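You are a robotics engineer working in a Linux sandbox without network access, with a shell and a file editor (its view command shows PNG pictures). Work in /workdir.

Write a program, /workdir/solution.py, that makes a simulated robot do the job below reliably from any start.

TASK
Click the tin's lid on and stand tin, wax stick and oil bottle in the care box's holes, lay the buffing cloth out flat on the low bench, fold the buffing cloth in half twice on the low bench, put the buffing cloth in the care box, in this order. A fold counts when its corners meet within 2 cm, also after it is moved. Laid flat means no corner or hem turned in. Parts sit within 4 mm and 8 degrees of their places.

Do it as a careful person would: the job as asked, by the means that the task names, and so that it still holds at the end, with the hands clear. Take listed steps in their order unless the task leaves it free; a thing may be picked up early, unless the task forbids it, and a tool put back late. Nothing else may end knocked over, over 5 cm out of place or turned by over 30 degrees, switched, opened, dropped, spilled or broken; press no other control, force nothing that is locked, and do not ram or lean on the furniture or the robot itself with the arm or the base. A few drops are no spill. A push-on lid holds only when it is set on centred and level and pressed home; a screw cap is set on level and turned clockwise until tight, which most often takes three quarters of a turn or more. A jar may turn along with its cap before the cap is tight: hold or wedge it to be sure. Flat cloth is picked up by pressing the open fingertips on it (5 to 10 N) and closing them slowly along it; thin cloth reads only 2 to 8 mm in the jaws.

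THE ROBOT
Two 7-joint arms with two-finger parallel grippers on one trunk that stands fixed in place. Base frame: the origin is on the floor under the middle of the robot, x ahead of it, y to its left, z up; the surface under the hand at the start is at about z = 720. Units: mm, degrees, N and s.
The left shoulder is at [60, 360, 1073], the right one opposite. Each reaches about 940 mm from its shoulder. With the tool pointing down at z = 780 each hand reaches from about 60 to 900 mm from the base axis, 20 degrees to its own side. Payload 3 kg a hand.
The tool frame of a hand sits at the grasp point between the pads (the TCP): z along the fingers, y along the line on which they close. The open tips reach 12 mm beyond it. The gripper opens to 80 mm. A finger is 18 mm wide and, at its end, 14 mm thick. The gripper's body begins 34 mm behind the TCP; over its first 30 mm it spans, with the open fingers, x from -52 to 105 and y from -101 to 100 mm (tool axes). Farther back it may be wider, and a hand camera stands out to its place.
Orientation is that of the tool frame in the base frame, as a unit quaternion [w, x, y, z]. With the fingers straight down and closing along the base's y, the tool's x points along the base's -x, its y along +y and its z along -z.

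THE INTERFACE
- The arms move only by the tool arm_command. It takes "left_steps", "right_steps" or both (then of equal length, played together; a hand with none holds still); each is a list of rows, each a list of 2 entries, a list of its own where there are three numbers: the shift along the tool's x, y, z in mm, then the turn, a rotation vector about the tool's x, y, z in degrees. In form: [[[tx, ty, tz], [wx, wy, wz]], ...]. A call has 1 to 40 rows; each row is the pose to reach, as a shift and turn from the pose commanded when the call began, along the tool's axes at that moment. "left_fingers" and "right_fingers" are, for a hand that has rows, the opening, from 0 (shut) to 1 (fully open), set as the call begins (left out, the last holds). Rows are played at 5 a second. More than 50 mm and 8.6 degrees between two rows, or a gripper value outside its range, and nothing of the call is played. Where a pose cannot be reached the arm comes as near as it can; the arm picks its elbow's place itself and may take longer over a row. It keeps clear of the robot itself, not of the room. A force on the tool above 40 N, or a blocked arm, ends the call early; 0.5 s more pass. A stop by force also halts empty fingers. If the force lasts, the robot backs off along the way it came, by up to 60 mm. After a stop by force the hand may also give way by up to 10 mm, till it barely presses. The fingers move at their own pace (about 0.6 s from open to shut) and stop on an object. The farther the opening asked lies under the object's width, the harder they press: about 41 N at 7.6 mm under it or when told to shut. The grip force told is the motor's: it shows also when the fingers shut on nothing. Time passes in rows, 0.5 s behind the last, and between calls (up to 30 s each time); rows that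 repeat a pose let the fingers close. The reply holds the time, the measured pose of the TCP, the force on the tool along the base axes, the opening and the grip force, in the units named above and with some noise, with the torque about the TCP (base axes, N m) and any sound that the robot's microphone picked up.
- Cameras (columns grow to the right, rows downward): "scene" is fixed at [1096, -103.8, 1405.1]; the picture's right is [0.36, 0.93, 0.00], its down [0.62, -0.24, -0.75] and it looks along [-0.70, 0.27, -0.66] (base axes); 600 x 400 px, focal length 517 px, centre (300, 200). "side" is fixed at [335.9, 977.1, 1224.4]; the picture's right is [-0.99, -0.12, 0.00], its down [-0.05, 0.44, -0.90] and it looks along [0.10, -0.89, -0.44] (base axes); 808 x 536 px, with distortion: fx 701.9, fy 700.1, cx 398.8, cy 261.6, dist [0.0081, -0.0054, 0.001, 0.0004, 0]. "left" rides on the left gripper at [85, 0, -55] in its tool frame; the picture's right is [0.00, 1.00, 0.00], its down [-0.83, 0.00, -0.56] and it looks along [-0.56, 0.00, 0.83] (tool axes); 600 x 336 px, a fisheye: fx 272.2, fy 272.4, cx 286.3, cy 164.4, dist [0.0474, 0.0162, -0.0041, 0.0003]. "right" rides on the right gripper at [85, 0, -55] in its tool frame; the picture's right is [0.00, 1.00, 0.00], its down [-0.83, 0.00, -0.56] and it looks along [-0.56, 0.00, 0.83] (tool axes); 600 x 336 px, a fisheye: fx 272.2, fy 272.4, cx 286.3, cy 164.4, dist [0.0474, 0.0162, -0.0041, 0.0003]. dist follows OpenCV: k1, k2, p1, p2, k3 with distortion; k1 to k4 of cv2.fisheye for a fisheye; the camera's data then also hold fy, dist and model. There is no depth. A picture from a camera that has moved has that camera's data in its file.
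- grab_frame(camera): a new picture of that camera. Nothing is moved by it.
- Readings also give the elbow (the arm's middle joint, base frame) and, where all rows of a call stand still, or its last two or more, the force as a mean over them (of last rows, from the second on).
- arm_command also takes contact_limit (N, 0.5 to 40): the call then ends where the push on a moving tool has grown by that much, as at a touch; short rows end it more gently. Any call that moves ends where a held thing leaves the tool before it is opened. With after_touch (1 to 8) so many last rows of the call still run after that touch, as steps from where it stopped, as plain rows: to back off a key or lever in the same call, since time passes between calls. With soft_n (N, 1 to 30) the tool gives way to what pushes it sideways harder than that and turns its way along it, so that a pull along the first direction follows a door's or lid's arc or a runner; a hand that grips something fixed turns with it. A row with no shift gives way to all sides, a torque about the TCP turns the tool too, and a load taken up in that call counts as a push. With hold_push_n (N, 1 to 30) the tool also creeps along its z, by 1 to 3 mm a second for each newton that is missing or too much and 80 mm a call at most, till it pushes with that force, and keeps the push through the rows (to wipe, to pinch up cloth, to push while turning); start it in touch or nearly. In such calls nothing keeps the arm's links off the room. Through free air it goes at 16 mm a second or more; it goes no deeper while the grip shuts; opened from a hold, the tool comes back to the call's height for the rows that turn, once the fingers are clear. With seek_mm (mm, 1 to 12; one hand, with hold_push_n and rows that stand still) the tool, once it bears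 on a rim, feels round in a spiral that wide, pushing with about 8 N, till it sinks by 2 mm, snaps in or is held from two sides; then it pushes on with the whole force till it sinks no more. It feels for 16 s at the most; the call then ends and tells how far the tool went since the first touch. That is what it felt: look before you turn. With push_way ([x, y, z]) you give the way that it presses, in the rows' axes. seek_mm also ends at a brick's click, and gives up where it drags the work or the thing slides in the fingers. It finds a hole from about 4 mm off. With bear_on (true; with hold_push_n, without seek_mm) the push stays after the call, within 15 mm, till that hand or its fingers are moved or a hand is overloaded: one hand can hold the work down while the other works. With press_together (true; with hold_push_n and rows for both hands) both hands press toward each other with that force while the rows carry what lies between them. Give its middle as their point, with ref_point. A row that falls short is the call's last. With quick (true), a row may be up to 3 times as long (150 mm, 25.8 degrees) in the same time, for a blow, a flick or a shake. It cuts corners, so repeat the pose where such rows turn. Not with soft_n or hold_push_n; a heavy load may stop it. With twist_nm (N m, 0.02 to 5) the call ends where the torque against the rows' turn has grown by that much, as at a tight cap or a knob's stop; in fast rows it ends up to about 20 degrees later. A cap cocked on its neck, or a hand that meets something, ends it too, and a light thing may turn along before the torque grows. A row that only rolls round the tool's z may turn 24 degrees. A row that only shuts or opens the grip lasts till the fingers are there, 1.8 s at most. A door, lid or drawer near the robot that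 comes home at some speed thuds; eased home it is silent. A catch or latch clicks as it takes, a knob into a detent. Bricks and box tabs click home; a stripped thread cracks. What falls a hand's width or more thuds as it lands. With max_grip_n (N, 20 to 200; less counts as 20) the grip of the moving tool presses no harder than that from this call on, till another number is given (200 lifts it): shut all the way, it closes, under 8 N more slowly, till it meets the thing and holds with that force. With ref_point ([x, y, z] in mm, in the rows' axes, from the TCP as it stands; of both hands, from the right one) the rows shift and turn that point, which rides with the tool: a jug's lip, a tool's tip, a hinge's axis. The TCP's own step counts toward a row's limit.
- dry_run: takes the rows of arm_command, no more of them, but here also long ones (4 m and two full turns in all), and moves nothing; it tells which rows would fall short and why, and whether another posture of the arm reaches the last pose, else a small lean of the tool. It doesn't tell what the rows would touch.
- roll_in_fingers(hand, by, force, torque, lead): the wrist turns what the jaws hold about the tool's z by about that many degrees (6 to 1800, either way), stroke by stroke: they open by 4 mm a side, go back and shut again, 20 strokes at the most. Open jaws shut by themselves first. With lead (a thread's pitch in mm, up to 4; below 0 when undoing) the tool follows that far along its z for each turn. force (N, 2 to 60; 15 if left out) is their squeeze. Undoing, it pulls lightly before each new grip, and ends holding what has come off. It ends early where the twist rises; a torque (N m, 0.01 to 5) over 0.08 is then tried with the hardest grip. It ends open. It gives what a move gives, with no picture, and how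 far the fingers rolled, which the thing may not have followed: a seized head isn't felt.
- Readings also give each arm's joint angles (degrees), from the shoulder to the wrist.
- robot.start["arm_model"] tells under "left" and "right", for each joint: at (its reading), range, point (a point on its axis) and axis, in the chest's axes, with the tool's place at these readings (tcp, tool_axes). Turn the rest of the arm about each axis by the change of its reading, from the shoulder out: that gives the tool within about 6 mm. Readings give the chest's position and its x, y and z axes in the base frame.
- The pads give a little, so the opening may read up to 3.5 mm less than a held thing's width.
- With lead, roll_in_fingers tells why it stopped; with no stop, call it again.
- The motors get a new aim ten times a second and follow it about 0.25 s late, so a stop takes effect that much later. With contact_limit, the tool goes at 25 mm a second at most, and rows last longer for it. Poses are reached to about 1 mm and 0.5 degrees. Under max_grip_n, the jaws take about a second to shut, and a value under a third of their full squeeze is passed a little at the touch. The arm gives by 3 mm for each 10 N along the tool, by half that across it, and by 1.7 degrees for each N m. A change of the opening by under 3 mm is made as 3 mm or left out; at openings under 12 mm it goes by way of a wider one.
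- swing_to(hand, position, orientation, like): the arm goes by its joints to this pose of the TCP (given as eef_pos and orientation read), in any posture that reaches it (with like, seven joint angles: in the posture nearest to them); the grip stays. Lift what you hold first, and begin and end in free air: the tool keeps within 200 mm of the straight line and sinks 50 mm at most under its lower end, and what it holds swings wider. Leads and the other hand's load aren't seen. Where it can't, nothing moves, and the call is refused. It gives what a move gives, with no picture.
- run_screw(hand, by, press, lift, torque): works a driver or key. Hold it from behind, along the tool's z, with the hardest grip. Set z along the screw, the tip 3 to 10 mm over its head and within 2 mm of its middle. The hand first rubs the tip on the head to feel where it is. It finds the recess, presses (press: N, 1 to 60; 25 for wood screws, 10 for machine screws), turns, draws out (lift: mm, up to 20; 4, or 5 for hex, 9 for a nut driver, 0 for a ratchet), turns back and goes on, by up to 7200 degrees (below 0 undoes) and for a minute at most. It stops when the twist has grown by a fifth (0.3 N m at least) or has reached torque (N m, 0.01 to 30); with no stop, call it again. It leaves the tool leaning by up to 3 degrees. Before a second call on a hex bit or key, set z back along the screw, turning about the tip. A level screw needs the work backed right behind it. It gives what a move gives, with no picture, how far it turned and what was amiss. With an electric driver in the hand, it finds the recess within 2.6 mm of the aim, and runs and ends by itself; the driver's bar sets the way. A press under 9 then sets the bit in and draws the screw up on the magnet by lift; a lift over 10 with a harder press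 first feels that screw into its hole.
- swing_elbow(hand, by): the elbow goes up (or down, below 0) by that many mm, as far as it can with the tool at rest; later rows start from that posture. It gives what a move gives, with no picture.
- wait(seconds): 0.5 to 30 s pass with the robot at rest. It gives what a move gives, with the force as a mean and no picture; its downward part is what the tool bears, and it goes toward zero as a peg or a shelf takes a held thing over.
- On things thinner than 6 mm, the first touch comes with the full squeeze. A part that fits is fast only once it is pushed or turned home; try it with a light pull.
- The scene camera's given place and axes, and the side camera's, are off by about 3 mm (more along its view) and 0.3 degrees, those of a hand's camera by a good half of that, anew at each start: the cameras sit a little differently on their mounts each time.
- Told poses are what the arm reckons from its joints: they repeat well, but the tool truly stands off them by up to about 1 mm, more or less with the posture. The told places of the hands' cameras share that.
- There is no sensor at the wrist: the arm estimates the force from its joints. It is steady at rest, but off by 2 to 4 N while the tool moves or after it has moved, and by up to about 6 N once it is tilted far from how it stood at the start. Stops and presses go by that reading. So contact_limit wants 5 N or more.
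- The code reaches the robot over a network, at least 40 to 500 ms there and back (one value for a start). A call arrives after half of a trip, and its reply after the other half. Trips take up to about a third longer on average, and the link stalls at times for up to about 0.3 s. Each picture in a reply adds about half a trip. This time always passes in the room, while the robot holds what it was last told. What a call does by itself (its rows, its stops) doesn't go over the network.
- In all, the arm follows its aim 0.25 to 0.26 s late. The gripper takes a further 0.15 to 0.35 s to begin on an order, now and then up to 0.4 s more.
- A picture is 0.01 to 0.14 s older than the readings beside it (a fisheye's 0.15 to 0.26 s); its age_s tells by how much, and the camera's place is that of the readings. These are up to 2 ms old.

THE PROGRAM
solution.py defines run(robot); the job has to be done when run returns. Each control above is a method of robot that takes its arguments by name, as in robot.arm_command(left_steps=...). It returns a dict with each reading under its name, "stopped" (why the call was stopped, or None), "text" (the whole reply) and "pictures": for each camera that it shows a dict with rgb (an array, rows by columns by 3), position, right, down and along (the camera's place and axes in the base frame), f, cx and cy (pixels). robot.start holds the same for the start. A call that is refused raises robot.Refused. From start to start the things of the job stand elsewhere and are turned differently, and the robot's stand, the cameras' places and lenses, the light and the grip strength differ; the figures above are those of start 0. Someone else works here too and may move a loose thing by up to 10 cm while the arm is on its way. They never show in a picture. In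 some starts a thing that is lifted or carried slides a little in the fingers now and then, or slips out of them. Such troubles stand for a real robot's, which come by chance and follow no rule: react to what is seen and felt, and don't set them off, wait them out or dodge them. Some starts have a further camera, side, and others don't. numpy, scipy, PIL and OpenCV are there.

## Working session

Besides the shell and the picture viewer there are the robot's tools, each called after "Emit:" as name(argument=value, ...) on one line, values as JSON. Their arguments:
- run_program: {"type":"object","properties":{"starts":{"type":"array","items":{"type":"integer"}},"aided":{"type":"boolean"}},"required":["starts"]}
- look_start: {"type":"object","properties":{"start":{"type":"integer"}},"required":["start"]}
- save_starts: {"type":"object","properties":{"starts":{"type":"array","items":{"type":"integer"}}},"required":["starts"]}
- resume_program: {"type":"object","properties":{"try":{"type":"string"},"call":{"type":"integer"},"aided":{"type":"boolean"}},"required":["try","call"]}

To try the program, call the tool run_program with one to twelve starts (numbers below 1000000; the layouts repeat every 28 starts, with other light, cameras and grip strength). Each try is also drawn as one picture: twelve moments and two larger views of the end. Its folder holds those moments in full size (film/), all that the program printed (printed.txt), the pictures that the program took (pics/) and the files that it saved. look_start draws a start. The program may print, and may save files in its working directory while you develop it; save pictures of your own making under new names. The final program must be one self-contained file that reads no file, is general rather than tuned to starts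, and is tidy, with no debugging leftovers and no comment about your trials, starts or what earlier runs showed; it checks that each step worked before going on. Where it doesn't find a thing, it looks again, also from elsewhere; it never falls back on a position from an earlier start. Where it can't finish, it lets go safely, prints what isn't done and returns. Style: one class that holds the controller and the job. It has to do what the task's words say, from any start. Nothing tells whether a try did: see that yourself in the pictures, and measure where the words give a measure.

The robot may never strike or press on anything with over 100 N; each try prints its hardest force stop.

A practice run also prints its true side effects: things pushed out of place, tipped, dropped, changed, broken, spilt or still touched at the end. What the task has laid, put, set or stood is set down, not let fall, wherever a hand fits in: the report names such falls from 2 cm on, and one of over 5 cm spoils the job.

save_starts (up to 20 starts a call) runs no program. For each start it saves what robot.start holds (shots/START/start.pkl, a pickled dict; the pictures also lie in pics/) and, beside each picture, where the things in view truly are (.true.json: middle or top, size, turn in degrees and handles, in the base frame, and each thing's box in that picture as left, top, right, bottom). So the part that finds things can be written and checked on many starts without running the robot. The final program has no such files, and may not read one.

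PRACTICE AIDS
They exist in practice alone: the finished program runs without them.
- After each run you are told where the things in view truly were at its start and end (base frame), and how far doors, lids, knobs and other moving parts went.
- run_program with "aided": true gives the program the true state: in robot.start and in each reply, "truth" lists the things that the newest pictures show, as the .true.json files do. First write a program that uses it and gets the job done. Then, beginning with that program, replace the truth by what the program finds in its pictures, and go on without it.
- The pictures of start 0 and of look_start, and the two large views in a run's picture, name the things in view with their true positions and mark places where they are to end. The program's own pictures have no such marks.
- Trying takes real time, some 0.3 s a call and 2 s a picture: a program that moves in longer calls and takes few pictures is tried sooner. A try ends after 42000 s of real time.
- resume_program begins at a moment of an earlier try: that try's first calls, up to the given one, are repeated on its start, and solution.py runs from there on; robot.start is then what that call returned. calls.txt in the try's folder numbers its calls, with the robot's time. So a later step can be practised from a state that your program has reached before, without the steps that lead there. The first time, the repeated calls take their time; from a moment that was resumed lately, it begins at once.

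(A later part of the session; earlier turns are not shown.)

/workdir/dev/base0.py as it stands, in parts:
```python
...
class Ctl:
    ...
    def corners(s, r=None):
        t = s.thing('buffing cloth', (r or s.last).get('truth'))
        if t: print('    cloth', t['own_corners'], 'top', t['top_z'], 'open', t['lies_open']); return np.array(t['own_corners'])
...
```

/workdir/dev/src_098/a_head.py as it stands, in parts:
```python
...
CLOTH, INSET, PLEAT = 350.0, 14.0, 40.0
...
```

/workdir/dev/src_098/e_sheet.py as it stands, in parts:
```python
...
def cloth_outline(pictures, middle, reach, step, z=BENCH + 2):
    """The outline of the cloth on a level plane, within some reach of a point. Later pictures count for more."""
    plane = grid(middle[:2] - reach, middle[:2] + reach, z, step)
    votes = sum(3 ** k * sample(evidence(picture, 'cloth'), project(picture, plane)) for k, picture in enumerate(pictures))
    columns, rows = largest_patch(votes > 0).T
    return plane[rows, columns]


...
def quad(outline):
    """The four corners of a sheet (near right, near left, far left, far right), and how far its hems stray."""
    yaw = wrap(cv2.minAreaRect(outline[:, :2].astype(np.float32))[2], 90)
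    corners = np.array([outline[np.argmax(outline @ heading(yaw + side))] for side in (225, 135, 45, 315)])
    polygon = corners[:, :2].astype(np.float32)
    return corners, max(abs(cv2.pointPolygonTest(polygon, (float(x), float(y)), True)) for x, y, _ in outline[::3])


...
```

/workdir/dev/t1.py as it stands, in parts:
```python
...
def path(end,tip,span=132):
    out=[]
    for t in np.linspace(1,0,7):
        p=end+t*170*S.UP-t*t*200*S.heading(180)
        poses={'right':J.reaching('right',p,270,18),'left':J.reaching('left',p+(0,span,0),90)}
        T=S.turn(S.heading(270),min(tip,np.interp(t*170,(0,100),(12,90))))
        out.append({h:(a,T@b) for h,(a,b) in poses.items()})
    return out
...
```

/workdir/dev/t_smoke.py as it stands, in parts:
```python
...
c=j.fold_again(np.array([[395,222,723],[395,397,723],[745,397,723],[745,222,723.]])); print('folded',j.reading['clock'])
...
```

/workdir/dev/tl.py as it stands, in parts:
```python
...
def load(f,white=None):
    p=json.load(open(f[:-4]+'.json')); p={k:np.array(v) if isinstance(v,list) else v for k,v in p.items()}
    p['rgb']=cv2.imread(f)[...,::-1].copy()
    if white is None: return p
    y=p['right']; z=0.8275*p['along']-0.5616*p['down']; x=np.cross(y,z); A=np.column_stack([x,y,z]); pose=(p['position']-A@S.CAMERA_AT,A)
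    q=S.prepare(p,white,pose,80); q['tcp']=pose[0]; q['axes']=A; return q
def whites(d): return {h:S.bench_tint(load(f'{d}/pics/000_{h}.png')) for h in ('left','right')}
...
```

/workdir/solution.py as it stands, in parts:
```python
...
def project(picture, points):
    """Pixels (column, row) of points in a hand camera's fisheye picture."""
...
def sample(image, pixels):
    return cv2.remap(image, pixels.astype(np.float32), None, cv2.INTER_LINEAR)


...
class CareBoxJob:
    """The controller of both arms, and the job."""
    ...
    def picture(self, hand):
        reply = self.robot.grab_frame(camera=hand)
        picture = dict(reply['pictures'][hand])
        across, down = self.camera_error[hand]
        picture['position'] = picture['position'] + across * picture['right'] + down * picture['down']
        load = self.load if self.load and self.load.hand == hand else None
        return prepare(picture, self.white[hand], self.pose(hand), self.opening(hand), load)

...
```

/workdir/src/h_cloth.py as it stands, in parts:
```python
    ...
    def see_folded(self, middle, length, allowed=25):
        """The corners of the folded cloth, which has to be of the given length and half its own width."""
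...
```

```bash
cd /workdir; cat src/a_head.py | sed -n 1,77p; cat src/i_job.py; sed -n 84,121p src/e_sheet.py; sed -n 1,86p src/g_rigid.py; sed -n 300,347p src/g_rigid.py
```

```text
"""Packs a wood care box: lid on the tin; tin, wax stick and oil bottle into their holes;
the buffing cloth laid flat, folded twice and put in. Units: mm, degrees, N; base frame."""
import time
from functools import lru_cache
from types import SimpleNamespace

import cv2
import numpy as np
from scipy.optimize import minimize
from scipy.spatial.transform import Rotation

UP = np.array([0.0, 0.0, 1.0])
SHOULDER = {'left': np.array([60.0, 360.0]), 'right': np.array([60.0, -360.0])}
PARKING = {'left': np.array([500.0, 360.0, 1100.0]), 'right': np.array([400.0, -600.0, 1100.0])}
CAMERA_AT = np.array([85.0, 0.0, -55.0])
CAMERA_ALONG = np.array([-0.5616, 0.0, 0.8275])

# Heights of the bench, the board and the parts of the box.
BENCH, BOARD, FLOOR, INSERT, RIM = 720.0, 737.0, 743.0, 761.0, 777.0

# In the box's own frame: x of the far wall, and x, y and half the width of each hole.
WALL = 112.0
HOLES = {'tin': (-65.5, 116.0, 27.8), 'stick': (9.8, 116.0, 11.3), 'bottle': (72.0, 116.0, 19.4)}

# Outlines from the middle of the foot to the middle of the top: radius, height and colour up to there.
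PROFILES = {
    'lid': [(27.5, 0, 'green'), (27.5, 11, 'green'), (0, 12, 'green')],
    'bottle': [(18, 0, 'glass'), (18, 18, 'glass'), (18, 53, 'grey'), (18, 65, 'glass'), (15, 72, 'glass'),
               (9.5, 77, 'glass'), (9.5, 92, 'cap'), (0, 92, 'cap')],
    'open tin': [(26, 0, 'mirror'), (26, 3, 'grey'), (26, 22, 'green'), (26, 34, 'grey'), (24, 34, 'grey'),
                 (0, 34, 'polish')],
    'tin': [(26, 0, 'mirror'), (26, 3, 'grey'), (26, 22, 'green'), (26, 26, 'grey'), (27.5, 26, 'green'),
            (27.5, 37, 'green'), (0, 38, 'green')],
    'stick': [(10, 0, 'wax'), (10, 23, 'wax'), (10, 50, 'grey'), (10, 57, 'wax'), (7.5, 62, 'wax'), (0, 62, 'wax')],
}
TELLTALES = {'lid': ('green',), 'bottle': ('glass',), 'open tin': ('polish', 'green'), 'tin': ('green',),
             'stick': ('wax',)}

# How high over a thing's foot the grasp point goes.
GRIP_HEIGHT = {'lid': 15, 'bottle': 65, 'open tin': 26, 'tin': 41, 'stick': 54}

# Side of the square cloth, how far inside a hem the middle of a pinching finger goes, and how much a pinch gathers.
CLOTH, INSET, PLEAT = 350.0, 14.0, 40.0

# A corner of the cloth is sharp if it ends no farther than this from where its hems meet.
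SHARP = 5.5

# The edge of a ply is a step in the logarithm of the brightness of at least so much.
EDGE = 0.055

# The way down for the cloth that hangs doubled: height over its end, and distance to it.
DOUBLED = [(162, 300), (138, 200), (113, 122), (85, 66), (57, 30), (28, 8), (0, 0)]

# The way of one end of the halved cloth down onto the other: height, distance to go, and the hands' roll.
OVER = [(160, 182, -9), (152, 145, -7), (72, 62, -7)]

# How far apart the hands hold the spine of the twice folded cloth, and how much more their wrists then lean apart.
SPAN, APART = 140.0, 5

# The spine's way along the bench while the fingers shut, up from there (advance and height),
# and into the box (x and z there, and the hands' roll).
DRAG = [10, 25, 40, 55, 70]
LIFT = [(22, 35), (47, 110), (72, 200)]
DRAW = [(138, 1010, 15), (138, 882, 15), (100, 862, 15), (50, 834, 12), (10, 803, 8), (-30, 778, 3), (-53, 760, 0),
        (-60, 751, 0)]

# How far from the ends of an edge of the folded cloth the hands take it.
MARGIN = {'left': 20.0, 'right': 8.0}

# What the jaws read on a spine of four plies, at the least and at the most.
FOUR_PLIES = 3.1, 9.0

# The way down for the open cloth, level at first so that its hem trails from the first touch.
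SWEEP = [(291, 290), (250, 190), (200, 115), (150, 62), (100, 28), (50, 8), (0, 0)]

# After so many seconds the cloth is not begun anew.
PATIENCE = 5100

    # ---------------------------------------------------------------- the job

    def take_stock(self):
        """Looks where the box stands, and if that is news, where the things are."""
        names = [name for name in (['tin'] if self.lid_on else ['lid', 'open tin']) + ['stick', 'bottle']
                 if not (self.load and self.load.name == name)]
        if self.find_box():
            self.survey([name for name in names if not (name in self.things and self.in_hole(name, self.things[name]))])
        for name in names:
            if name not in self.things:
                self.attempt(self.find, name)

    def recover(self):
        """After a step with the small things has failed: sets down what is still held, and frees the hands."""
        self.stay(SHOULDER, 3)
        if self.load and self.opening(self.load.hand) < 8:
            self.load = None
        for hand in SHOULDER:
            if not (self.load and self.load.hand == hand) and self.opening(hand) < 70:
                self.attempt(self.stay, [hand], 3, self.opening(hand) + 10)
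            self.move({hand: raised(self.aim[hand], max(900 - self.aim[hand][0][2], 0))})
        if self.load and (self.load.hand == 'right' or self.load.name == 'lid'):
            self.put_aside()
        self.take_stock()
        if self.load:
            self.put_aside()

    def persist(self, step, *arguments, tries=5):
        for _ in range(tries - 1):
            try:
                return step(*arguments)
            except RuntimeError as error:
                log('ERROR', error)  #D
                self.attempt(self.recover)
        return step(*arguments)

    def do(self):
        """Does the steps in their order, and tells what is left undone."""
        steps = [('finding the care box', self.persist, self.take_stock),
                 ('clicking the lid on the tin', self.persist, self.close_tin),
                 *((f'standing the {name} in its hole', self.persist, self.stow, name) for name in HOLES),
                 ('laying the cloth flat, folding it twice and putting it in the box', self.pack_cloth)]
        for k, (_, step, *arguments) in enumerate(steps):
            try:
                step(*arguments)
            except RuntimeError as error:
                print(f'Stopped, because {error}. Not done:', '; '.join(name for name, *_ in steps[k:]))
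                if self.load:
                    self.attempt(self.put_aside)
                break
        self.free_hands()


def spread(points):
    return np.linalg.norm(points - points[:, None], axis=2).max()


def quad(outline):
    """The four corners of a sheet (near right, near left, far left, far right), and how far its hems stray."""
    yaw = wrap(cv2.minAreaRect(outline[:, :2].astype(np.float32))[2], 90)
    corners = np.array([outline[np.argmax(outline @ heading(yaw + side))] for side in (225, 135, 45, 315)])
    polygon = corners[:, :2].astype(np.float32)
    return corners, max(abs(cv2.pointPolygonTest(polygon, (float(x), float(y)), True)) for x, y, _ in outline[::3])


def sides(corners):
    """Lengths of the near, left, far and right sides."""
    return np.linalg.norm(np.roll(corners, -1, 0) - corners, axis=1)


def taut(hang, travel):
    """The way down that keeps a hanging cloth taut, level at first and steep at last: height over the end, distance to it."""
    return [(t * (hang + 15), t * t * travel) for t in np.linspace(1, 0, 7)]


def lowest_sight(picture):
    """The line of sight to the lowest tip of the hanging cloth."""
    pixels = largest_patch(evidence(picture, 'cloth') > 0)
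    matrix = np.array([[picture['f'], 0, picture['cx']], [0, picture['fy'], picture['cy']], [0, 0, 1]])
    flat = cv2.fisheye.undistortPoints(pixels[None].astype(float), matrix, np.array(picture['dist'], float))[0]
    sights = flat @ np.array([picture['right'], picture['down']]) + picture['along']
    return unit(sights[np.argmin(sights[:, 2] / np.hypot(sights[:, 0], sights[:, 1]))])


def meeting(origins, sights):
    """The point nearest to some lines, and how far it is off them."""
    across = np.eye(3) - np.einsum('ij,ik->ijk', sights, sights)
    point = np.linalg.solve(across.sum(0), np.einsum('ijk,ik->j', across, origins))
    return point, np.linalg.norm(np.einsum('ijk,ik->ij', across, point - origins), axis=1).max()

    # ---------------------------------------------------------------- finding the box and the things

    def in_box(self, x, y, z):
        return self.box.middle + self.box.axes @ (x, y, z)

    def seat(self, name):
        return self.in_box(*HOLES[name][:2], FLOOR + height(name) / 2)

    def in_hole(self, name, pose):
        return name in HOLES and tilt(pose) < 1 and np.linalg.norm(pose.middle - self.seat(name)) < 5

    def find_box(self):
        """Finds the box, and how far the left camera sits off its told place; tells whether the box has been moved."""
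        self.park('right')
        old = self.box
        stowed = [name for name, pose in self.things.items() if self.in_hole(name, pose)]
        targets = [(540, 60), (540, -120), (560, 240), (660, 60), (440, 0)]
        for target in [None, old.middle + (30, 80, 0), *targets] if old else targets:
            box = old if target is None else spot_box(self.overlook(at(target, INSERT), 440, 180))
            if not box:
                continue
            over = box.middle + box.axes @ (5, 116, INSERT + 150 + (60 if self.load else 0))
            box, error, contrast = fit_box([self.look('left', (over, tool(side))) for side in (235, 145, 55)], box)
            log('box', box.middle.round(1), round(azimuth(box.axes[:, 0]), 1), 'camera', error.round(1), 'contrast %.2f' % contrast)  #D
            if contrast > 0.5:
                self.box = box
                self.bench = at(box.middle, BENCH) if old is None else self.bench
                self.camera_error['left'] += error
                self.things.update({name: SimpleNamespace(middle=self.seat(name), axes=box.axes) for name in stowed})
                return old is None or np.linalg.norm(box.middle - old.middle) > 5
        raise RuntimeError('the care box was not found')

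    def box_in_place(self, picture):
        box, _, contrast = fit_box([picture], self.box)
        shift = box.middle + 116 * box.axes[:, 1] - self.in_box(0, 116, 0)
        log('    box check', shift.round(1), 'contrast %.2f' % contrast)  #D
        return contrast > 0.3 and np.linalg.norm(shift) < 5

    def survey(self, names, around=None):
        """Looks for things from three sides: all over the board and the bench, or close round a point."""
        self.rise('left', 880)
        self.unwind('left')
        if around is None:
            views = [(self.in_box(-20, 200, BOARD), 320, 90, 30), (self.in_box(0, 200, BOARD), 320, 180, 30),
                     (self.in_box(50, 150, BOARD), 430, 180, 0)]
        else:
            views = [(around, 260, 80, 15), (around, 260, 190, 15), (around, 280, 135, -10),
                     (around, 300, 180, 35), (around, 300, 120, 35)]
        poses = [pose for pose in (self.viewpoint(*view) for view in views) if at_ease('left', pose)][:3]
        pictures = [self.look('left', pose) for pose in poses if self.can_follow('left', [pose])][::-1]
        for name in names:
            self.things.pop(name, None)
        for name in sorted(names, key=list(PROFILES).index):
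            pose = search(name, pictures, self.box, self.things) if len(pictures) > 1 else None
            dev_thing(self, name, pose, 'survey')  #D
            if pose and pose.match > {'lid': 0.5, 'bottle': 0.03}.get(name, 0.08):
                self.things[name] = pose

    def find(self, name):
        """Makes sure that a thing's place is known; unless it stands upright, it is looked at from close by."""
        for around in (None, self.in_box(-60, 330, BOARD), self.in_box(200, 200, BOARD), self.in_box(0, 0, BOARD)):
            if name not in self.things:
                self.survey([name], around)
        if name in self.things and tilt(self.things[name]) > 1:
            self.survey([name], self.things[name].middle)
        if name not in self.things:
            raise RuntimeError(f'the {name} was not found')
        return self.things[name]

    def confirm(self, name, picture):
        """Refits a thing in a close picture, and tells how far it moved; forgets it if it is no longer there."""
        old = self.things.pop(name)
        middle, spread = old.middle, np.array([4, 4, 0, 0, 0, 8])
        if tilt(old) < 1:
            middle = at(middle, terrain(self.box, outside(name, old)).max() + height(name) / 2)
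        above = RIM - 4 if self.in_hole(name, old) else 0
        pose = climb(matcher(name, [picture], 4, self.things, above=above), middle, old.axes, spread)
        pose = climb(matcher(name, [picture], 1.5, self.things, above=above), pose.middle, pose.axes, spread / 4, 8, 30)
        dev_thing(self, name, pose, 'confirm')  #D
        if pose.match < {'lid': 0.6, 'bottle': 0.06}.get(name, 0.08):
            raise RuntimeError(f'the {name} is no longer in its place')
        self.things[name] = pose
        return np.linalg.norm(pose.middle - old.middle)

    def obstacles(self, name, pose, ground):
                self.load.name, self.lid_on = 'tin', True
                self.load.middle = (self.things.pop('open tin').middle + 2 * UP - position) @ axes * (1, 0, 1)
                self.load.middle[2] = GRIP_HEIGHT['tin'] - height('tin') / 2
                return self.move({'left': raised(self.aim['left'], 30)})
        raise RuntimeError('the lid did not click')

    def over_hole(self, name):
        """The hand's pose with its load in the hole."""
        axes = self.aim['left'][1]
        if name == 'stick':
            spins = wrap(azimuth(self.box.axes[:, 0]) - azimuth((axes @ self.load.axes)[:, 0]) + np.arange(0, 360, 90))
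        else:
            spins = np.arange(-180, 180, 6.0)
        poses = [self.holding_at(self.seat(name), turn(UP, spin) @ axes) for spin in sorted(spins, key=abs)]
        home = self.choose('left', name, poses, self.opening('left') + 7, FLOOR, enough=3)
        if home is None:
            raise RuntimeError(f'the {name} cannot be brought over its hole')
        return home

    def stow(self, name):
        """Stands a thing in its hole."""
        if not self.load:
            if self.in_hole(name, self.find(name)):
                return
            self.standing(name)
            self.take(name)
        home, depth = self.over_hole(name), INSERT - FLOOR
        self.carry(raised(home, depth + 30))
        if not self.box_in_place(self.picture('left')):
            self.rise('left', 950)
            self.take_stock()
            home = self.over_hole(name)
            self.carry(raised(home, depth + 30))
        self.settle('left', raised(home, depth + 6))
        self.move({'left': raised(home, -6)}, step=3, contact_limit=6)
        log('   insert', name, (self.pose('left')[0] - home[0]).round(1))  #D
        if self.pose('left')[0][2] > home[0][2] + 5:
            self.stay(['left'], 3, hold_push_n=8, seek_mm=4)
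            log('   seek', name, (self.pose('left')[0] - home[0]).round(1))  #D
        if self.pose('left')[0][2] > home[0][2] + 10:
            raise RuntimeError(f'the {name} did not go into its hole')
        self.things[name] = SimpleNamespace(middle=self.seat(name), axes=self.box.axes)
        self.release(7)
        self.move({'left': raised(home, 70)}, rest=2, fingers={'left': 80})
        self.confirm(name, self.picture('left'))
        if not self.in_hole(name, self.things[name]):
            del self.things[name]
            raise RuntimeError(f'the {name} does not stand in its hole')
```

```bash
cd /workdir; sed -n 396,472p src/h_cloth.py; sed -n 552,661p src/h_cloth.py; sed -n 1,32p src/f_ctl.py; sed -n 112,181p src/f_ctl.py; cat dev/t_smoke.py; cat dev/tl.py | head -60
```

```text
            self.lay_outward()
            return 'out'
        return None

    def flatten(self, trailed):
        """Lays the cloth flat, and gives its corners. Each round improves on the last, or begins anew."""
        done, failures = [], 0
        while time.time() < self.deadline:
            outline = self.see_cloth()
            corners, stray = quad(outline)
            shortest, last = sides(corners).min(), ''.join(done[-1:])
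            log('  sheet area %.2f' % (area(outline) / CLOTH ** 2), sides(corners).round(), 'stray %.0f' % stray, done[-1:], dev_cloth())  #D
            if last == 'sharp' and shortest > 338 and stray < 9:
                return corners
            DEV.enough()  #D
            try:
                if failures > 1:
                    step = None
                elif last in ('', 'in') and 272 < shortest < 344 and stray < 30:
                    self.smooth(corners)
                    step = 'smooth'
                elif last in ('', 'in', 'smooth') and shortest > 315 and stray < 30:
                    tips = [self.tidy_corner(point, azimuth(point - corners.mean(0)), k > 1) for k, point in enumerate(corners)]
                    step = 'sharp' if all(tip and tip.short < SHARP + 1 + done.count('in') for tip in tips) else 'blunt'
                else:
                    step = self.lay_again(outline, done)
                if step is None:
                    before, done = done, []
                    self.begin_anew(outline, before, trailed)
                done.append(step or 'out')
                if step not in ('sharp', 'blunt'):
                    self.withdraw_right()
            except RuntimeError as error:
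                log('ERROR', error)  #D
                trailed = self.drop_cloth()
                done, failures = ([], 0) if trailed else (done + done[-1:], failures + 1)
            else:
                trailed, failures = False, 0
        raise RuntimeError('the cloth does not come to lie flat')

    # ---------------------------------------------------------------- folding the cloth

    def tip_over(self, hands, way, far):
        """Opens the fingers on the standing crease, and sweeps it over toward an azimuth."""
        self.stay(hands, 2, 24)
        self.move(*({hand: (self.aim[hand][0] + onward * heading(way) + high * UP, self.aim[hand][1]) for hand in hands}
                    for onward, high in ((10, 10), (far, 12))), step=8)
        self.move(self.lifted(hands, 60), step=20)

    def see_folded(self, middle, length, allowed=25):
        """The corners of the folded cloth, which has to be of the given length and half its own width."""
        picture = self.overlook(middle - (0, 30, 0), 240 + length / 2)
        corners, stray = quad(cloth_outline([picture], middle, 320, 1, middle[2]))
        log('  == folded', length, sides(corners).round(), 'stray %.0f' % stray, dev_cloth() if length > 200 else dev_rel())  #D
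        if abs(sides(corners) - (CLOTH / 2, length) * 2).max() > 28 or stray > allowed:
            raise RuntimeError('the cloth is not folded evenly')
        return corners

    def see_stack(self, corners, side=90):
        """The corners of the plies, the uppermost first, at the far left corner of the cloth folded in four."""
        stack = ply_corners(self.overlook(corners[2], 200, side), corners[2], azimuth(corners[2] - corners[0]))
        log('  == stack %.1f' % spread(stack), (stack - stack[0])[:, :2].round().tolist(), stack[0, :2].round(), dev_rel(), dev_abs())  #D
        return stack

    def fold_once(self, corners):
        """Lifts the flat cloth by its middle line, and lays it down doubled, lengthwise away from the robot."""
        span, along = CLOTH - 2 * INSET + 2, self.take_sides(corners, 0)[1]
        middle = (self.aim['left'][0] + self.aim['right'][0]) / 2
        first = [self.line(at(middle - span / 2 * heading(a), z), span, a)
                 for a, z in ((along, 830), (along, 935), (60, 935), (30, 935))]
        end = np.array([410, self.free_edge() + 26, BENCH + 21])
        room = SHOULDER['right'][1] + np.sqrt(900 ** 2 - (end[0] - SHOULDER['right'][0]) ** 2) - end[1]
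        self.lay(end, 270, [(above, before * np.clip(room / 300, 0.6, 1)) for above, before in DOUBLED], span, 0, first)
        self.tip_over(SHOULDER, 270, 32)
        self.withdraw_right()
        return self.see_folded(at(end + (span / 2, 68, 0), BENCH + 3), CLOTH)

        raise RuntimeError('the cloth cannot be taken by both its plies')

    def fold_again(self, corners):
        """Lifts the near end of the halved cloth, which draws the far end within reach, and lays it on that."""
        start, span, way, deep = self.take_end(corners[:2])
        across = np.cross(UP, way)
        goal = np.clip(self.farthest(800, (start + 200 * way - span / 2 * across)[1]), min(self.farthest(825), 540), 620)
        top = start + (goal - 195 - start[0]) * way + 205 * UP
        for _ in range(3):
            self.move(self.abreast(top, span, way, -10), step=20, rest=2)
            expected = at(top + 195 * way + CLOTH / 4 * across, BENCH + 3)
            far = corner(cloth_outline([self.picture('left')], expected, 130, 1, BENCH + 3), azimuth(way + across)).point
            log('  == drawn', top.round(), far.round(), dev_abs())  #D
            if far[0] < goal + 12:
                break
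            top = top + 0.7 * (far[0] - goal) * UP
        end = at(far - (span / 2 + MARGIN['left']) * across, BENCH)
        self.move(*(self.abreast(end + above * UP - before * way, span, way, roll) for above, before, roll in OVER),
                  step=20, rest=2)
        end, width, way = self.see_end([far - CLOTH / 2 * across, far], -way)
        lower = end + (width / 2 + MARGIN['left']) * np.cross(UP, way)
        self.move(self.abreast(at(end - deep * way + 3 * across, BENCH + 23), span, way, -7), step=15, rest=1)
        if not all(self.holds_cloth(hand) for hand in SHOULDER):
            raise RuntimeError('the cloth has slipped out')
        self.picture('left'); log('  == over', dev_rel(), lower.round())  #D
        self.let_go(list(SHOULDER), 36)
        self.withdraw_right()
        corners = self.see_folded(at(end - 85 * way, BENCH + 6), CLOTH / 2)
        if all(spread(np.vstack([self.see_stack(corners, side), lower])) > 17.5 for side in (90, 130)):
            raise RuntimeError('the corners of the cloth do not meet')
        return corners

    # ---------------------------------------------------------------- putting the cloth in

    def lift_packet(self, ends):
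        """Both hands take the folded cloth by the ends of its spine, and lift it; gives their span. They advance faster
        than they shut, because a finger that drew back on the cloth would roll its outer ply off the others."""
        edge, span, way = self.hover_at(ends)
        middle, shut = edge + 19 * way + 2 * UP, dict.fromkeys(SHOULDER, 0)
        self.press_on(self.abreast(middle, span, way, 3.5, APART), 48, 12)
        self.stay(SHOULDER, 3, hold_push_n=12)
        self.play({hand: [(position + onward * way, axes) for onward in DRAG]
                   for hand, (position, axes) in self.aim.items()}, shut, hold_push_n=12)
        middle = middle + DRAG[-1] * way
        self.move(self.abreast(middle + 14 * UP, span, way, 3.5, APART), step=9, rest=2, fingers=shut)
        self.picture('left'); log('  == spine', [self.opening(hand) for hand in SHOULDER], dev_rel(), dev_abs())  #D
        if not (FOUR_PLIES[0] <= self.opening('left') < FOUR_PLIES[1] and self.holds_cloth('right')):
            raise RuntimeError('the cloth was not taken by all its plies')
        way_up = [middle + onward * way + high * UP for onward, high in LIFT] + [at((620, middle[1] - 100), DRAW[0][1])]
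        self.move(*(self.abreast(point, span, way, 5, APART) for point in way_up), step=25)
        return span

    def put_in_box(self, corners):
        """Carries the folded cloth by its spine, and draws it in over the far wall of the box, which keeps its plies flat."""
        span, way = self.lift_packet(corners[:2]), self.box.axes[:, 0]
        legs = [self.abreast(self.in_box(x, -42, z), span, way, roll, APART) for x, z, roll in DRAW]
        beyond = self.in_box(max(620 - self.bench[0], DRAW[0][0]), -42, DRAW[0][1])
        self.move(self.abreast(beyond, span, way, 5, APART), legs[0], step=35, rest=2)
        self.raise_elbows()
        self.picture('left'); log('  == hanging', [self.opening(hand) for hand in SHOULDER], dev_rel())  #D
        if not all(self.holds_cloth(hand) for hand in SHOULDER):
            raise RuntimeError('the cloth has slipped out')
        self.move(*legs[1:], step=20, rest=1)
        self.picture('left'); log('  == down', dev_rel())  #D
        self.tip_over(SHOULDER, azimuth(-way), 18)
        self.move(self.lifted(SHOULDER, 110))
        self.park('right')

    def shift_cloth(self, x, y, by):
        """Sets the shut left fingers lightly on the cloth in the box, and draws it so far toward the far wall."""
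        pose = self.in_box(x, y, FLOOR + 19), tool(135)
        self.move({'left': raised(pose, 100)}, fingers={'left': 0})
        self.press_on({'left': pose}, 0, 5)
        self.move({'left': (self.aim['left'][0] + by * self.box.axes[:, 0], pose[1])}, step=5, rest=1, hold_push_n=5)
        self.move(self.lifted(['left'], 15), step=15)
        self.move({'left': (at(self.aim['left'][0], pose[0][2] + 100), pose[1])})

    def square_up(self):
        """Sees that the corners of the cloth in the box meet. Its upper half tends to come short, and is then drawn
        to the far wall, at which the lower half stops."""
        corners = self.see_folded(self.in_box(0, -39, FLOOR + 6), CLOTH / 2, 15.5)
        stack = self.see_stack(corners)
        aside = np.ptp(stack @ self.box.axes[:, 1])
        for _ in range(4):
            gap = WALL - (stack[0] - self.box.middle) @ self.box.axes[:, 0]
            if spread(stack) < 12 or gap < 9 or aside > 15.5:
                break
            self.shift_cloth(WALL - gap - 28, -4, (gap - 2) / 2)
            stack = self.see_stack(corners)
        if aside > 15.5 or spread(stack) > 16:
            raise RuntimeError('the corners of the cloth do not meet')

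    def pack_cloth(self):
        """Lays the cloth flat, folds it twice and puts it in; begins anew if one of these did not come out right."""
        trailed = False
        DEV.cloth = 1  #D
        while True:
            try:
                corners = self.flatten(trailed)
                log('  == flat')  #D
                corners = self.fold_again(self.fold_once(corners))
                self.find_box()
                self.put_in_box(corners)
                return self.square_up()
            except RuntimeError as error:
                log('ERROR', error)  #D
                DEV.enough()  #D
                trailed = self.drop_cloth()
                if time.time() > self.deadline:
                    raise


class CareBoxJob:
    """The controller of both arms, and the job."""

    def __init__(self, robot):
        self.robot = robot
        self.reading = robot.start
        self.aim = {hand: self.pose(hand) for hand in SHOULDER}
        self.white = {hand: bench_tint(robot.start['pictures'][hand]) for hand in SHOULDER}
        self.camera_error = {hand: np.zeros(2) for hand in SHOULDER}
        self.box = None
        self.bench = None
        self.things = {}
        self.load = None
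        self.sounds = ''
        self.lid_on = False
        self.deadline = time.time() + PATIENCE

    # ---------------------------------------------------------------- arms and cameras

    @staticmethod
    def attempt(step, /, *arguments, **options):
        """Does a step if it can; tells whether it could."""
        try:
            step(*arguments, **options)
        except RuntimeError as error:
            log('ERROR (attempt)', step.__name__, error)  #D
            return False
        return True

    def pose(self, hand):
        dev_dry(self, hand, poses, reply)  #D
        return not any('fall short' in key for key in reply)

    def picture(self, hand):
        reply = self.robot.grab_frame(camera=hand)
        picture = dict(reply['pictures'][hand])
        across, down = self.camera_error[hand]
        picture['position'] = picture['position'] + across * picture['right'] + down * picture['down']
        dev_picture(self, hand, picture, reply)  #D
        load = self.load if self.load and self.load.hand == hand else None
        return prepare(picture, self.white[hand], self.pose(hand), self.opening(hand), load)

    @staticmethod
    def viewpoint(target, distance, side=180, slant=0):
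        """The pose from which a hand's camera looks at a point from above, or by a slant from its own side."""
        axes = tool(side, 34 - slant)
        return target - axes @ (distance * CAMERA_ALONG + CAMERA_AT), axes

    def look(self, hand, pose):
        """A picture from a pose, or from as near to it as the arm comes."""
        try:
            self.move({hand: pose}, rest=2, fingers=None if self.load else {hand: 80})
        except RuntimeError:
            if self.reading['stopped']:
                raise
        return self.picture(hand)

    def overlook(self, target, distance, side=90, hand='left'):
        """A picture of a point from as nearly above as the arm allows."""
        poses = [self.viewpoint(target, distance, side, slant) for slant in range(0, 60, 5)]
        picture = self.look(hand, next((pose for pose in poses if extension(hand, pose) < 680), poses[-1]))
        if abs(self.reading[hand + '_joint angles'][2]) < 45 or self.aim[hand][0][2] < 940 or self.load:
            self.raise_elbows([hand])
        else:
            self.attempt(self.swing, hand, self.aim[hand])
        return picture

    def rise(self, hand, z):
        position, axes = self.aim[hand]
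        if position[2] < z - 1:
            away = position[:2] - SHOULDER[hand]
            clear = SHOULDER[hand] + unit(away) * np.clip(np.linalg.norm(away), 400, 720)
            self.move({hand: (at(position, min(z, max(position[2], 830))), axes)}, {hand: (at(clear, z), axes)})

    def park(self, hand):
        if np.linalg.norm(self.aim[hand][0] - PARKING[hand]) > 10:
            if not self.attempt(self.rise, hand, 950) and self.aim[hand][0][2] < 880:
                self.attempt(self.move, {hand: raised(self.aim[hand], 890 - self.aim[hand][0][2])})
            if not self.attempt(self.swing, hand, (PARKING[hand], tool(180))):
                self.move({hand: (PARKING[hand], tool(180))})

    def unwind(self, hand):
        """Brings an arm whose elbow has wandered back into a plain posture."""
        joints = self.reading[hand + '_joint angles']
        if max(abs(joints[2]), abs(joints[4])) > 25:
            self.rise(hand, 950)
            away = SHOULDER[hand] + 540 * unit(self.aim[hand][0][:2] - SHOULDER[hand])
            self.swing(hand, (at(away, 1000), tool(150 if hand == 'left' else 260)))

    def raise_elbows(self, hands=tuple(SHOULDER)):
        """Lifts an elbow that has wandered sideways, with the tool at rest."""
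        for hand in hands:
            joints = self.reading[hand + '_joint angles']
            if abs(joints[1]) > 12 and abs(joints[2]) > 30:
                try:
                    self.reading = self.robot.swing_elbow(hand=hand, by=200)
                except self.robot.Refused:
                    continue
                dev_call(self, {hand: [self.aim[hand]]}, 0, {'elbow': 1})  #D
                self.aim[hand] = self.pose(hand)
import sys; sys.path.insert(0,'dev'); sys.path.insert(0,'.')
import numpy as np, solution as S
from fake import Fake, Rot
from types import SimpleNamespace as N
class F(Fake):
    def swing_to(s,hand,position,orientation,like):
        w,x,y,z=orientation; R=Rot.from_quat([x,y,z,w]).as_matrix(); s.q[hand]=s.arm[hand].ik(np.array(position),R,like)[0]; s.c[hand]=s.arm[hand].fk(s.q[hand])[:2]; return s.reply()
    def swing_elbow(s,hand,by): return s.reply()
    def reply(s):
        r=Fake.reply(s); r['stopped']=None
        for h in s.arm: r[h+'_opening']=max(4,r[h+'_opening'])
        return r
j=S.CareBoxJob(F(0)); j.box=N(middle=np.array([500.,-80,0]),axes=np.eye(3)); j.bench=S.at(j.box.middle,720)
j.see_edge=lambda hand,end,along,inward: end+S.MARGIN[hand]*along
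seen=iter([True,False]); j.ply_stays=lambda *a: next(seen)
S.cloth_outline=lambda p,m,*a: m; S.corner=lambda o,t: N(point=o)
P=np.array([[430,222,726],[430,397,726],[605,397,726],[605,222,726.]])
j.see_folded=lambda *a: P; j.see_stack=lambda c,side=90: np.array([[600,397,723.]]*4); S.spread=lambda p: 5
c=j.fold_again(np.array([[395,222,723],[395,397,723],[745,397,723],[745,222,723.]])); print('folded',j.reading['clock'])
j.put_in_box(c); j.square_up(); j.unwind('left'); j.free_hands(); print('boxed',j.reading['clock'], j.deadline>0)
"""Timeline of an unaided try from its pictures."""
import sys,glob,json,os; sys.path.insert(0,'.')
import numpy as np, cv2, solution as S
from multiprocessing import Pool
def load(f,white=None):
    p=json.load(open(f[:-4]+'.json')); p={k:np.array(v) if isinstance(v,list) else v for k,v in p.items()}
    p['rgb']=cv2.imread(f)[...,::-1].copy()
    if white is None: return p
    y=p['right']; z=0.8275*p['along']-0.5616*p['down']; x=np.cross(y,z); A=np.column_stack([x,y,z]); pose=(p['position']-A@S.CAMERA_AT,A)
    q=S.prepare(p,white,pose,80); q['tcp']=pose[0]; q['axes']=A; return q
def whites(d): return {h:S.bench_tint(load(f'{d}/pics/000_{h}.png')) for h in ('left','right')}
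def calls(d): return {int(l.split()[0]):(float(l.split()[1]),l.split()[3]) for l in open(d+'/calls.txt')}
def one(d):
    W=whites(d); C=calls(d); out=[]; grabs=[k for k in C if C[k][1]=='grab_frame']
    fs=sorted((f for f in glob.glob(d+'/pics/*.png') if not os.path.basename(f).startswith('000')),key=lambda f:int(os.path.basename(f).split('_')[0]))
    for f in fs:
        n,h=os.path.basename(f)[:-4].split('_'); p=load(f); c,a=p['position'],p['along']
        hit=c+a*(720-c[2])/a[2] if a[2]<-.2 else c
        out.append((int(n),h[0],c,hit,np.linalg.norm(hit-c),f))
    return W,C,out
if __name__=='__main__':
    d=glob.glob('runs/098_start'+sys.argv[1])[0]; W,C,out=one(d)
    print(len(out),sum(v[1]=='grab_frame' for v in C.values()))
    for n,h,c,hit,dist,f in out:
        if int(sys.argv[2])<=n<=int(sys.argv[3]): print(n,C.get(n,('',''))[0],h,c.round().astype(int).tolist(),'->',hit[:2].round().astype(int).tolist(),round(dist))
```

```bash
cd /workdir; python - <<'E'
import re
def sub(f,a,b):
    s=open(f).read(); assert s.count(a)==1,(f,a,s.count(a)); open(f,'w').write(s.replace(a,b))
sub('src/a_head.py','PATIENCE = 5100','PATIENCE = 34000')
sub('src/a_head.py','EDGE = 0.055\n','''EDGE = 0.055

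# On the smooth top of the twice folded cloth, that logarithm changes by no more than this in a millimetre.
SMOOTH = 0.027
''')
sub('src/e_sheet.py','def taut(hang, travel):','''def roughness(picture, corners):
    """How marked the edges are inside the corners of a folded cloth, as where a ply has fallen back across it."""
    u, v = (part[..., None] for part in np.meshgrid(np.linspace(0.25, 0.85, 106), np.linspace(0.15, 0.85, 123), indexing='ij'))
    plane = (1 - u) * ((1 - v) * corners[0] + v * corners[1]) + u * (v * corners[2] + (1 - v) * corners[3])
    light = np.log(sample(picture['rgb'].sum(2, dtype=np.float32), project(picture, plane)) + 5)
    return np.percentile(np.hypot(*np.gradient(cv2.GaussianBlur(light, (0, 0), 1.5))), 98)


def taut(hang, travel):''')
sub('src/h_cloth.py','''            raise RuntimeError('the cloth is not folded evenly')
        return corners
''','''            raise RuntimeError('the cloth is not folded evenly')
        if length < CLOTH and roughness(picture, corners) > SMOOTH:
            raise RuntimeError('a ply of the cloth has fallen back')
        return corners
''')
E
python dev/clean.py; python -m py_compile solution.py; python dev/names.py; python dev/t_smoke.py; diff dev/final_098.py solution.py; cp solution.py dev/final_099a.py
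cat > dev/t_seefold.py <<'E'
import sys; sys.path.insert(0,'dev')
from tl import *
import pickle
for s,e,keep in pickle.load(open('dev/R098.pkl','rb')):
    W=whites('runs/098_start'+s)
    for kind,f in keep:
        if kind in('F2','BOX'):
            q=load(f,W['left']); c,a=q['position'],q['along']; z=726 if kind=='F2' else 749
            j=S.CareBoxJob.__new__(S.CareBoxJob); j.overlook=lambda *a,**k:q
            m=c+a*(z-c[2])/a[2]
            r=S.roughness(q,S.quad(S.cloth_outline([q],m,320,1,z))[0])
            try: j.see_folded(m,175,25 if kind=='F2' else 15.5); v='ok'
            except RuntimeError as x: v=x
            print(s,kind,os.path.basename(f),'%.4f'%r,v)
E
python dev/t_seefold.py
```

```text
missing attrs set() unused methods set()
unused globals {'run'}
folded 39.1
boxed 71.6 True
50a51,53
> # On the smooth top of the twice folded cloth, that logarithm changes by no more than this in a millimetre.
> SMOOTH = 0.027
> 
77c80
< PATIENCE = 5100
---
> PATIENCE = 34000
536a540,547
> def roughness(picture, corners):
>     """How marked the edges are inside the corners of a folded cloth, as where a ply has fallen back across it."""
>     u, v = (part[..., None] for part in np.meshgrid(np.linspace(0.25, 0.85, 106), np.linspace(0.15, 0.85, 123), indexing='ij'))
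>     plane = (1 - u) * ((1 - v) * corners[0] + v * corners[1]) + u * (v * corners[2] + (1 - v) * corners[3])
>     light = np.log(sample(picture['rgb'].sum(2, dtype=np.float32), project(picture, plane)) + 5)
>     return np.percentile(np.hypot(*np.gradient(cv2.GaussianBlur(light, (0, 0), 1.5))), 98)
> 
> 
1505a1517,1518
>         if length < CLOTH and roughness(picture, corners) > SMOOTH:
>             raise RuntimeError('a ply of the cloth has fallen back')
308 F2 767_left.png 0.0410 a ply of the cloth has fallen back
309 F2 340_left.png 0.0111 ok
309 BOX 373_left.png 0.0118 ok
310 F2 347_left.png 0.0187 ok
310 F2 768_left.png 0.0349 a ply of the cloth has fallen back
311 F2 441_left.png 0.0106 ok
311 F2 812_left.png 0.0102 ok
311 BOX 844_left.png 0.0107 ok
312 F2 416_left.png 0.0129 ok
312 BOX 450_left.png 0.0134 ok
313 F2 585_left.png 0.0135 ok
314 F2 723_left.png 0.0142 ok
315 F2 341_left.png 0.0146 ok
315 F2 793_left.png 0.0182 ok
```

```bash
cd /workdir; sed -n 100,249p src/d_see.py; sed -n 176,260p src/g_rigid.py; ls runs/098_start316 runs/098_start311; sed -n 190,205p src/h_cloth.py
```

```text
def squat(name):
    return height(name) < 2 * radius(name)


def matcher(name, pictures, step, others=None, box=None, above=0):
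    """A function that rates many poses of a thing at once: their scores, and those of a perfect match.
    What other things cover, or what is not above a height, does not count. With a box given, a pose must rest."""
    points, normals, colours = surface(name, step)
    kinds, kind = np.unique(colours, return_inverse=True)
    views = []
    for picture in pictures:
        covered = np.zeros_like(picture['clear'])
        for other, pose in (others or {}).items():
            hull = cv2.convexHull(project(picture, outside(other, pose)).round().astype(np.int32))
            cv2.fillConvexPoly(covered, hull, 1)
            cv2.polylines(covered, [hull], True, 1, 3)
        images = [np.minimum(evidence(picture, k), 1 - 1.2 * covered) if box else evidence(picture, k) * (1 - covered)
                  for k in kinds]
        stack = np.vstack([cv2.GaussianBlur(image, (0, 0), 0.3 + 0.3 * step) for image in images])
        views.append((picture, stack, picture['clear'] * (1 - covered)))

    def rate(middles, axes):
        axes = axes.astype(np.float32).transpose(0, 2, 1)
        where, facing = points @ axes + middles[:, None].astype(np.float32), normals @ axes
        facing *= where[..., 2:] > above
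        score, best = 0, 0
        for picture, stack, clear in views:
            rows, columns = clear.shape
            sight = picture['position'].astype(np.float32) - where
            distance = np.linalg.norm(picture['position'] - middles, axis=1, keepdims=True)
            area = np.maximum(np.einsum('ijk,ijk->ij', facing, sight), 0) * picture['f'] ** 2 / distance ** 3
            pixels = np.clip(project(picture, where), 0, (columns - 1, rows - 1)).astype(np.float32)
            best += (area * sample(clear, pixels)).sum(1)
            pixels[..., 1] += rows * kind
            score += (area * sample(stack, pixels)).sum(1)
        if box:
            gaps = np.sort(where[:, ::3, 2] - terrain(box, where[:, ::3]), axis=1)
            score -= 0.02 * best * (np.clip(gaps[:, 0] - 5, 0, 20) + np.clip(-gaps[:, gaps.shape[1] // 12] - 4, 0, 20))
        return score, best
    return rate


def climb(rate, middle, axes, spread, rounds=14, count=50):
    """The best pose nearby; spread gives the mm along and the degrees about x, y and z that are searched."""
    random = np.random.default_rng(0)
    mean, covariance = np.zeros(6), np.eye(6)
    for _ in range(rounds):
        tries = random.multivariate_normal(mean, covariance, count)
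        steps = tries * spread
        turns = Rotation.from_rotvec(steps[:, 3:], degrees=True).as_matrix()
        good = tries[np.argsort(-rate(middle + steps[:, :3], turns @ axes)[0])[:count // 5]]
        covariance = 0.4 * covariance + 0.6 * (good - mean).T @ (good - mean) / len(good)
        mean = good.mean(0)
    mean = mean * spread
    middle, axes = middle + mean[:3], Rotation.from_rotvec(mean[3:], degrees=True).as_matrix() @ axes
    score, best = (value[0] for value in rate(middle[None], axes[None]))
    return SimpleNamespace(middle=middle, axes=axes, score=score, match=score / max(best, 100))


def search(name, pictures, box, others):
    """Finds a thing, standing, leaning or lying, in pictures taken from two places or more."""
    plane = grid(box.middle - (230, 230, 0), box.middle + (400, 650, 0), BOARD + 15, 3)
    peaks = []
    for colour in TELLTALES[name]:
        for picture in pictures[:2]:
            heat = np.maximum(sample(evidence(picture, colour), project(picture, plane)), 0)
            heat = cv2.GaussianBlur(heat, (0, 0), 3)
            spots = np.argwhere((heat == cv2.dilate(heat, np.ones((13, 13)))) & (heat > 0.15))
            peaks += [plane[i, j] for i, j in sorted(spots, key=lambda s: -heat[s[0], s[1]])[:10]]
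    random = np.random.default_rng(0)
    rough, rate = matcher(name, pictures, 8, others, box), matcher(name, pictures, 4, others, box)
    found = []
    for lean in (0, 30, 90, 180) if squat(name) else (0, 90):
        guesses = []
        for peak in peaks:
            axes = Rotation.from_euler('ZY', [(a, lean) for a in random.uniform(0, 360, 150)], degrees=True).as_matrix()
            middles = peak + random.normal(0, 0.12 * height(name) + 6, (150, 3))
            middles[:, 2] = terrain(box, middles) + (radius(name) if lean == 90 else height(name) / 2)
            score = rough(middles, axes)[0]
            guesses.append((score.max(), middles[score.argmax()], axes[score.argmax()]))
        for _, middle, axes in sorted(guesses, key=lambda guess: -guess[0])[:3]:
            pose = climb(rate, middle, axes, (6, 6, 4, 12, 12, 20) if lean % 180 else (6, 6, 4, 0, 0, 20))
            if lean == 0 or (tilt(pose) > 15 if squat(name) else 50 < tilt(pose) < 130):
                found.append((pose.score * (1.15 if lean == 0 else 1), pose))
    return max(found, key=lambda entry: entry[0], default=(0, None))[1]


def shades(picture):
    """Two images: one is high on the wood round the holes and low in them, one is high on the tops of the walls."""
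    return np.moveaxis(picture['rgb'].astype(np.float32) @ np.array([[1, 0], [0, 0], [-0.7, 1]], np.float32), -1, 0)


def spot_box(picture):
    """The box's rough pose, by the thin light lines that the tops of its walls make; None if it is not to be seen."""
    plane = grid((50, -700), (1050, 600), RIM, 2.5)
    pixels = project(picture, plane)
    view = np.log(sample(shades(picture)[1], pixels) + 10)
    lines = np.tanh(4 * cv2.morphologyEx(view, cv2.MORPH_TOPHAT, np.ones((7, 7)))) * sample(picture['clear'], pixels)
    lines -= cv2.GaussianBlur(lines, (0, 0), 6)
    patch = grid((-200, -200), (200, 200), 0, 2.5)
    best = 0.12, None
    for yaw in range(-42, 43, 2):
        axes = turn(UP, yaw)
        x, y, _ = np.moveaxis(patch @ axes, -1, 0)
        walls = (abs(x) < 120) & (abs(y) < 157.5) & ((abs(x) > 112) | (abs(y) > 149.5) | (abs(y - 78.7) < 4))
        likeness = cv2.matchTemplate(lines, walls.astype(np.float32) / walls.sum().item(), cv2.TM_CCORR)
        i, j = np.unravel_index(likeness.argmax(), likeness.shape)
        if likeness[i, j] > best[0]:
            best = likeness[i, j], SimpleNamespace(middle=at(plane[i, j] + 200, 0), axes=axes)
    log('    spot %.2f' % best[0])  #D
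    return best[1]


def box_edges():
    """Points on the rims of the holes and on the edges of the walls' tops, with the ways to their light sides."""
    rims, walls = [], []
    for name, (x, y, half) in HOLES.items():
        for angle in np.arange(0, 360, 7.5) + 3.75:
            normal = heading(90 * round(angle / 90) if name == 'stick' else angle)
            rims.append(((x, y, INSERT) + half * heading(angle) / (heading(angle) @ normal), normal))
    for sign in (-1, 1):
        for edge in (-1, 1):
            walls += [((x, 116 + 37.3 * sign + 4 * edge, RIM), (0, -edge, 0)) for x in range(-105, 106, 7)]
            walls += [((116 * sign + 4 * edge, y, RIM), (-edge, 0, 0)) for y in (*range(88, 145, 3), *range(0, 70, 6))]
    return [np.array(edges, float).swapaxes(0, 1) for edges in (rims, walls)]


def fit_box(pictures, box):
    """Fits the box in close pictures. If they are several, taken with the hand turned differently, they also tell how
    far the camera sits off its told place. Gives the box's pose, that error and the contrast at the walls."""
    edges = box_edges()

    def contrasts(v, images, width):
        error, totals = np.append(v[3:], (0, 0)), np.zeros((2, 2))
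        for picture, pair in zip(pictures, images):
            for total, image, (points, normals) in zip(totals, pair, edges):
                sides = np.stack([points + width * normals, points - width * normals]) @ turn(UP, v[2]).T + at(v, 0)
                pixels = project(picture, sides - error[0] * picture['right'] - error[1] * picture['down'])
                (light, dark), seen = sample(image, pixels), sample(picture['clear'], pixels).min(0)
                total += seen @ np.tanh((light - dark) / 50), seen.sum()
        return totals[:, 0] / np.maximum(totals[:, 1], 60)

    v = np.array([*box.middle[:2], azimuth(box.axes[:, 0]), 0, 0][:5 if len(pictures) > 1 else 3])
    for width in (4, 2, 1.5):
        images = [[cv2.GaussianBlur(image, (0, 0), 0.6 * width) for image in shades(picture)] for picture in pictures]
        simplex = v + np.vstack([0 * v, np.eye(len(v)) * width / 2])
        v = minimize(lambda w: -contrasts(w, images, width) @ (1, 0.3), v, method='Nelder-Mead',
                     options={'initial_simplex': simplex, 'xatol': 0.03}).x
    return SimpleNamespace(middle=at(v, 0), axes=turn(UP, v[2])), v[3:], contrasts(v, images, 4)[1]
        self.things[name] = SimpleNamespace(middle=position + axes @ self.load.middle, axes=axes @ self.load.axes)
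        self.release()

    def free_spots(self, name):
        """Places on the bench in front of the board that the left hand reaches with ease."""
        spots = [self.in_box(x, y, BENCH) for x in (215, 245, 275) for y in (150, 200, 100, 50, 0, -50)]
        spots = [spot for spot in spots if np.linalg.norm(spot[:2] - SHOULDER['left']) < 775
                 and all(np.linalg.norm(spot[:2] - p.middle[:2]) > 90 for o, p in self.things.items() if o != name)]
        return sorted(spots, key=lambda spot: np.linalg.norm(spot[:2] - SHOULDER['left']) > 730)

    def resting_poses(self, name, grip, lean, sides):
        """Poses of a hand with this grip that rest the thing on a free spot, leaning as given toward each side."""
        thing = self.things[name]
        axis = thing.axes[:, 2]
        spin = azimuth(axis) if tilt(thing) > 1 else azimuth(grip[1][:, 0])
        tip = turn(heading(spin + 90), lean - tilt(thing))
        lowest = ((outside(name, thing) - grip[0]) @ tip.T)[:, 2].min()
        poses = []
        for spot in self.free_spots(name):
            for side in sides:
                change = turn(UP, side - spin) @ tip
                poses.append((at(spot + change @ (grip[0] - thing.middle), BENCH - lowest), change @ grip[1]))
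        return poses

    def stand_up(self, name, make_room=True):
        """Moves a thing to a free spot: upright if a hand can manage that, else lying so that it can next time.
        If no hand gets at it, its neighbour is moved instead."""
        slope, width, ground = tilt(self.things[name]), 2 * radius(name) + 18, self.ground_under(name)
        rock = 22 if squat(name) else 0
        if slope < 50:
            ways = [(hand, min(slope, lean), 0, range(55, 415, 45)) for hand in SHOULDER for lean in (30, 15, 0)]
        else:
            ways = [('left', 24, rock, (55, 40, 70)), ('left', 0, 90, (55,)), ('right', 0, 90, (55, 145, 190))]
        self.unwind('left')
        for hand, lean, end_lean, sides in ways:
            if hand == 'right':
                self.park('left')
            for option in self.grip_poses(name, lean)[:1 if end_lean < 90 < 2 * slope else 6]:
                grip = self.choose(hand, name, [option], width, ground, enough=3)
                rest = grip and self.choose(hand, name, self.resting_poses(name, grip, end_lean, sides), width, BENCH,
                                            [raised(grip, 100)])
                if rest:
                    self.pick(hand, name, grip)
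                    self.set_down(rest)
                    if hand == 'right':
                        self.park(hand)
                    return self.survey([name], self.things[name].middle)
        for other, pose in self.things.items():
            if make_room and not self.in_hole(other, pose) and 0 < np.linalg.norm(pose.middle - self.things[name].middle) < 130:
                return self.stand_up(other, False)
        self.things.pop(name)
        raise RuntimeError(f'no hand can get at the {name}')

    def standing(self, name, firmly=False):
        """Has a thing stand upright in the left hand's reach, and if asked wholly on one level, as it must to be pressed on."""
        for _ in range(5):
            thing = self.find(name)
            ring = thing.middle + (radius(name) - 2) * np.array([heading(a) for a in range(0, 360, 20)])
            handy = at_ease('left', (at(thing.middle, 880), tool(180)))
            if tilt(thing) < 1 and handy and not (firmly and np.ptp(terrain(self.box, ring)) > 0):
                return
            self.stand_up(name)
        raise RuntimeError(f'the {name} does not stand')

    def take(self, name):
        self.unwind('left')
        grip = self.choose('left', name, self.grip_poses(name), 2 * radius(name) + 18, self.ground_under(name))
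        if grip is None:
            self.things.pop(name)
            raise RuntimeError(f'the left hand cannot get at the {name}')
        self.pick('left', name, grip)

    def put_aside(self):
        """Sets the load down on a free spot, turned as it is."""
        hand, name = self.load.hand, self.load.name
        axes = self.aim[hand][1]
        lowest = outside(name, SimpleNamespace(middle=0, axes=axes @ self.load.axes))[:, 2].min()
        poses = [self.holding_at(at(spot, BENCH - lowest), axes) for spot in self.free_spots(name)]
        pose = self.choose(hand, name, poses, 2 * radius(name) + 18, BENCH)
        if pose is None:
            raise RuntimeError(f'there is no free spot for the {name}')
        self.set_down(pose)

    # ---------------------------------------------------------------- lid, tin, wax stick and bottle

runs/098_start311:
calls.txt
film
film.png
pics
printed.txt
solution.py

runs/098_start316:
calls.txt
film
film.png
pics
printed.txt
solution.py
        except RuntimeError as error:
            log('ERROR (drop)', error)  #D
            self.free_hands()
        return trailed

    def free_hands(self):
        """Lowers what is held, lets go and parks both arms, whatever has gone wrong."""
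        for hand in SHOULDER:
            if self.holds_cloth(hand) and self.aim[hand][0][2] > RIM + 20:
                self.attempt(self.move, {hand: (at(self.aim[hand][0], RIM), self.aim[hand][1])}, contact_limit=8)
            self.attempt(self.stay, [hand], 2, 60)
        for hand in ('right', 'left') * 2:
            self.attempt(self.park, hand)

    # ---------------------------------------------------------------- laying the cloth flat
```

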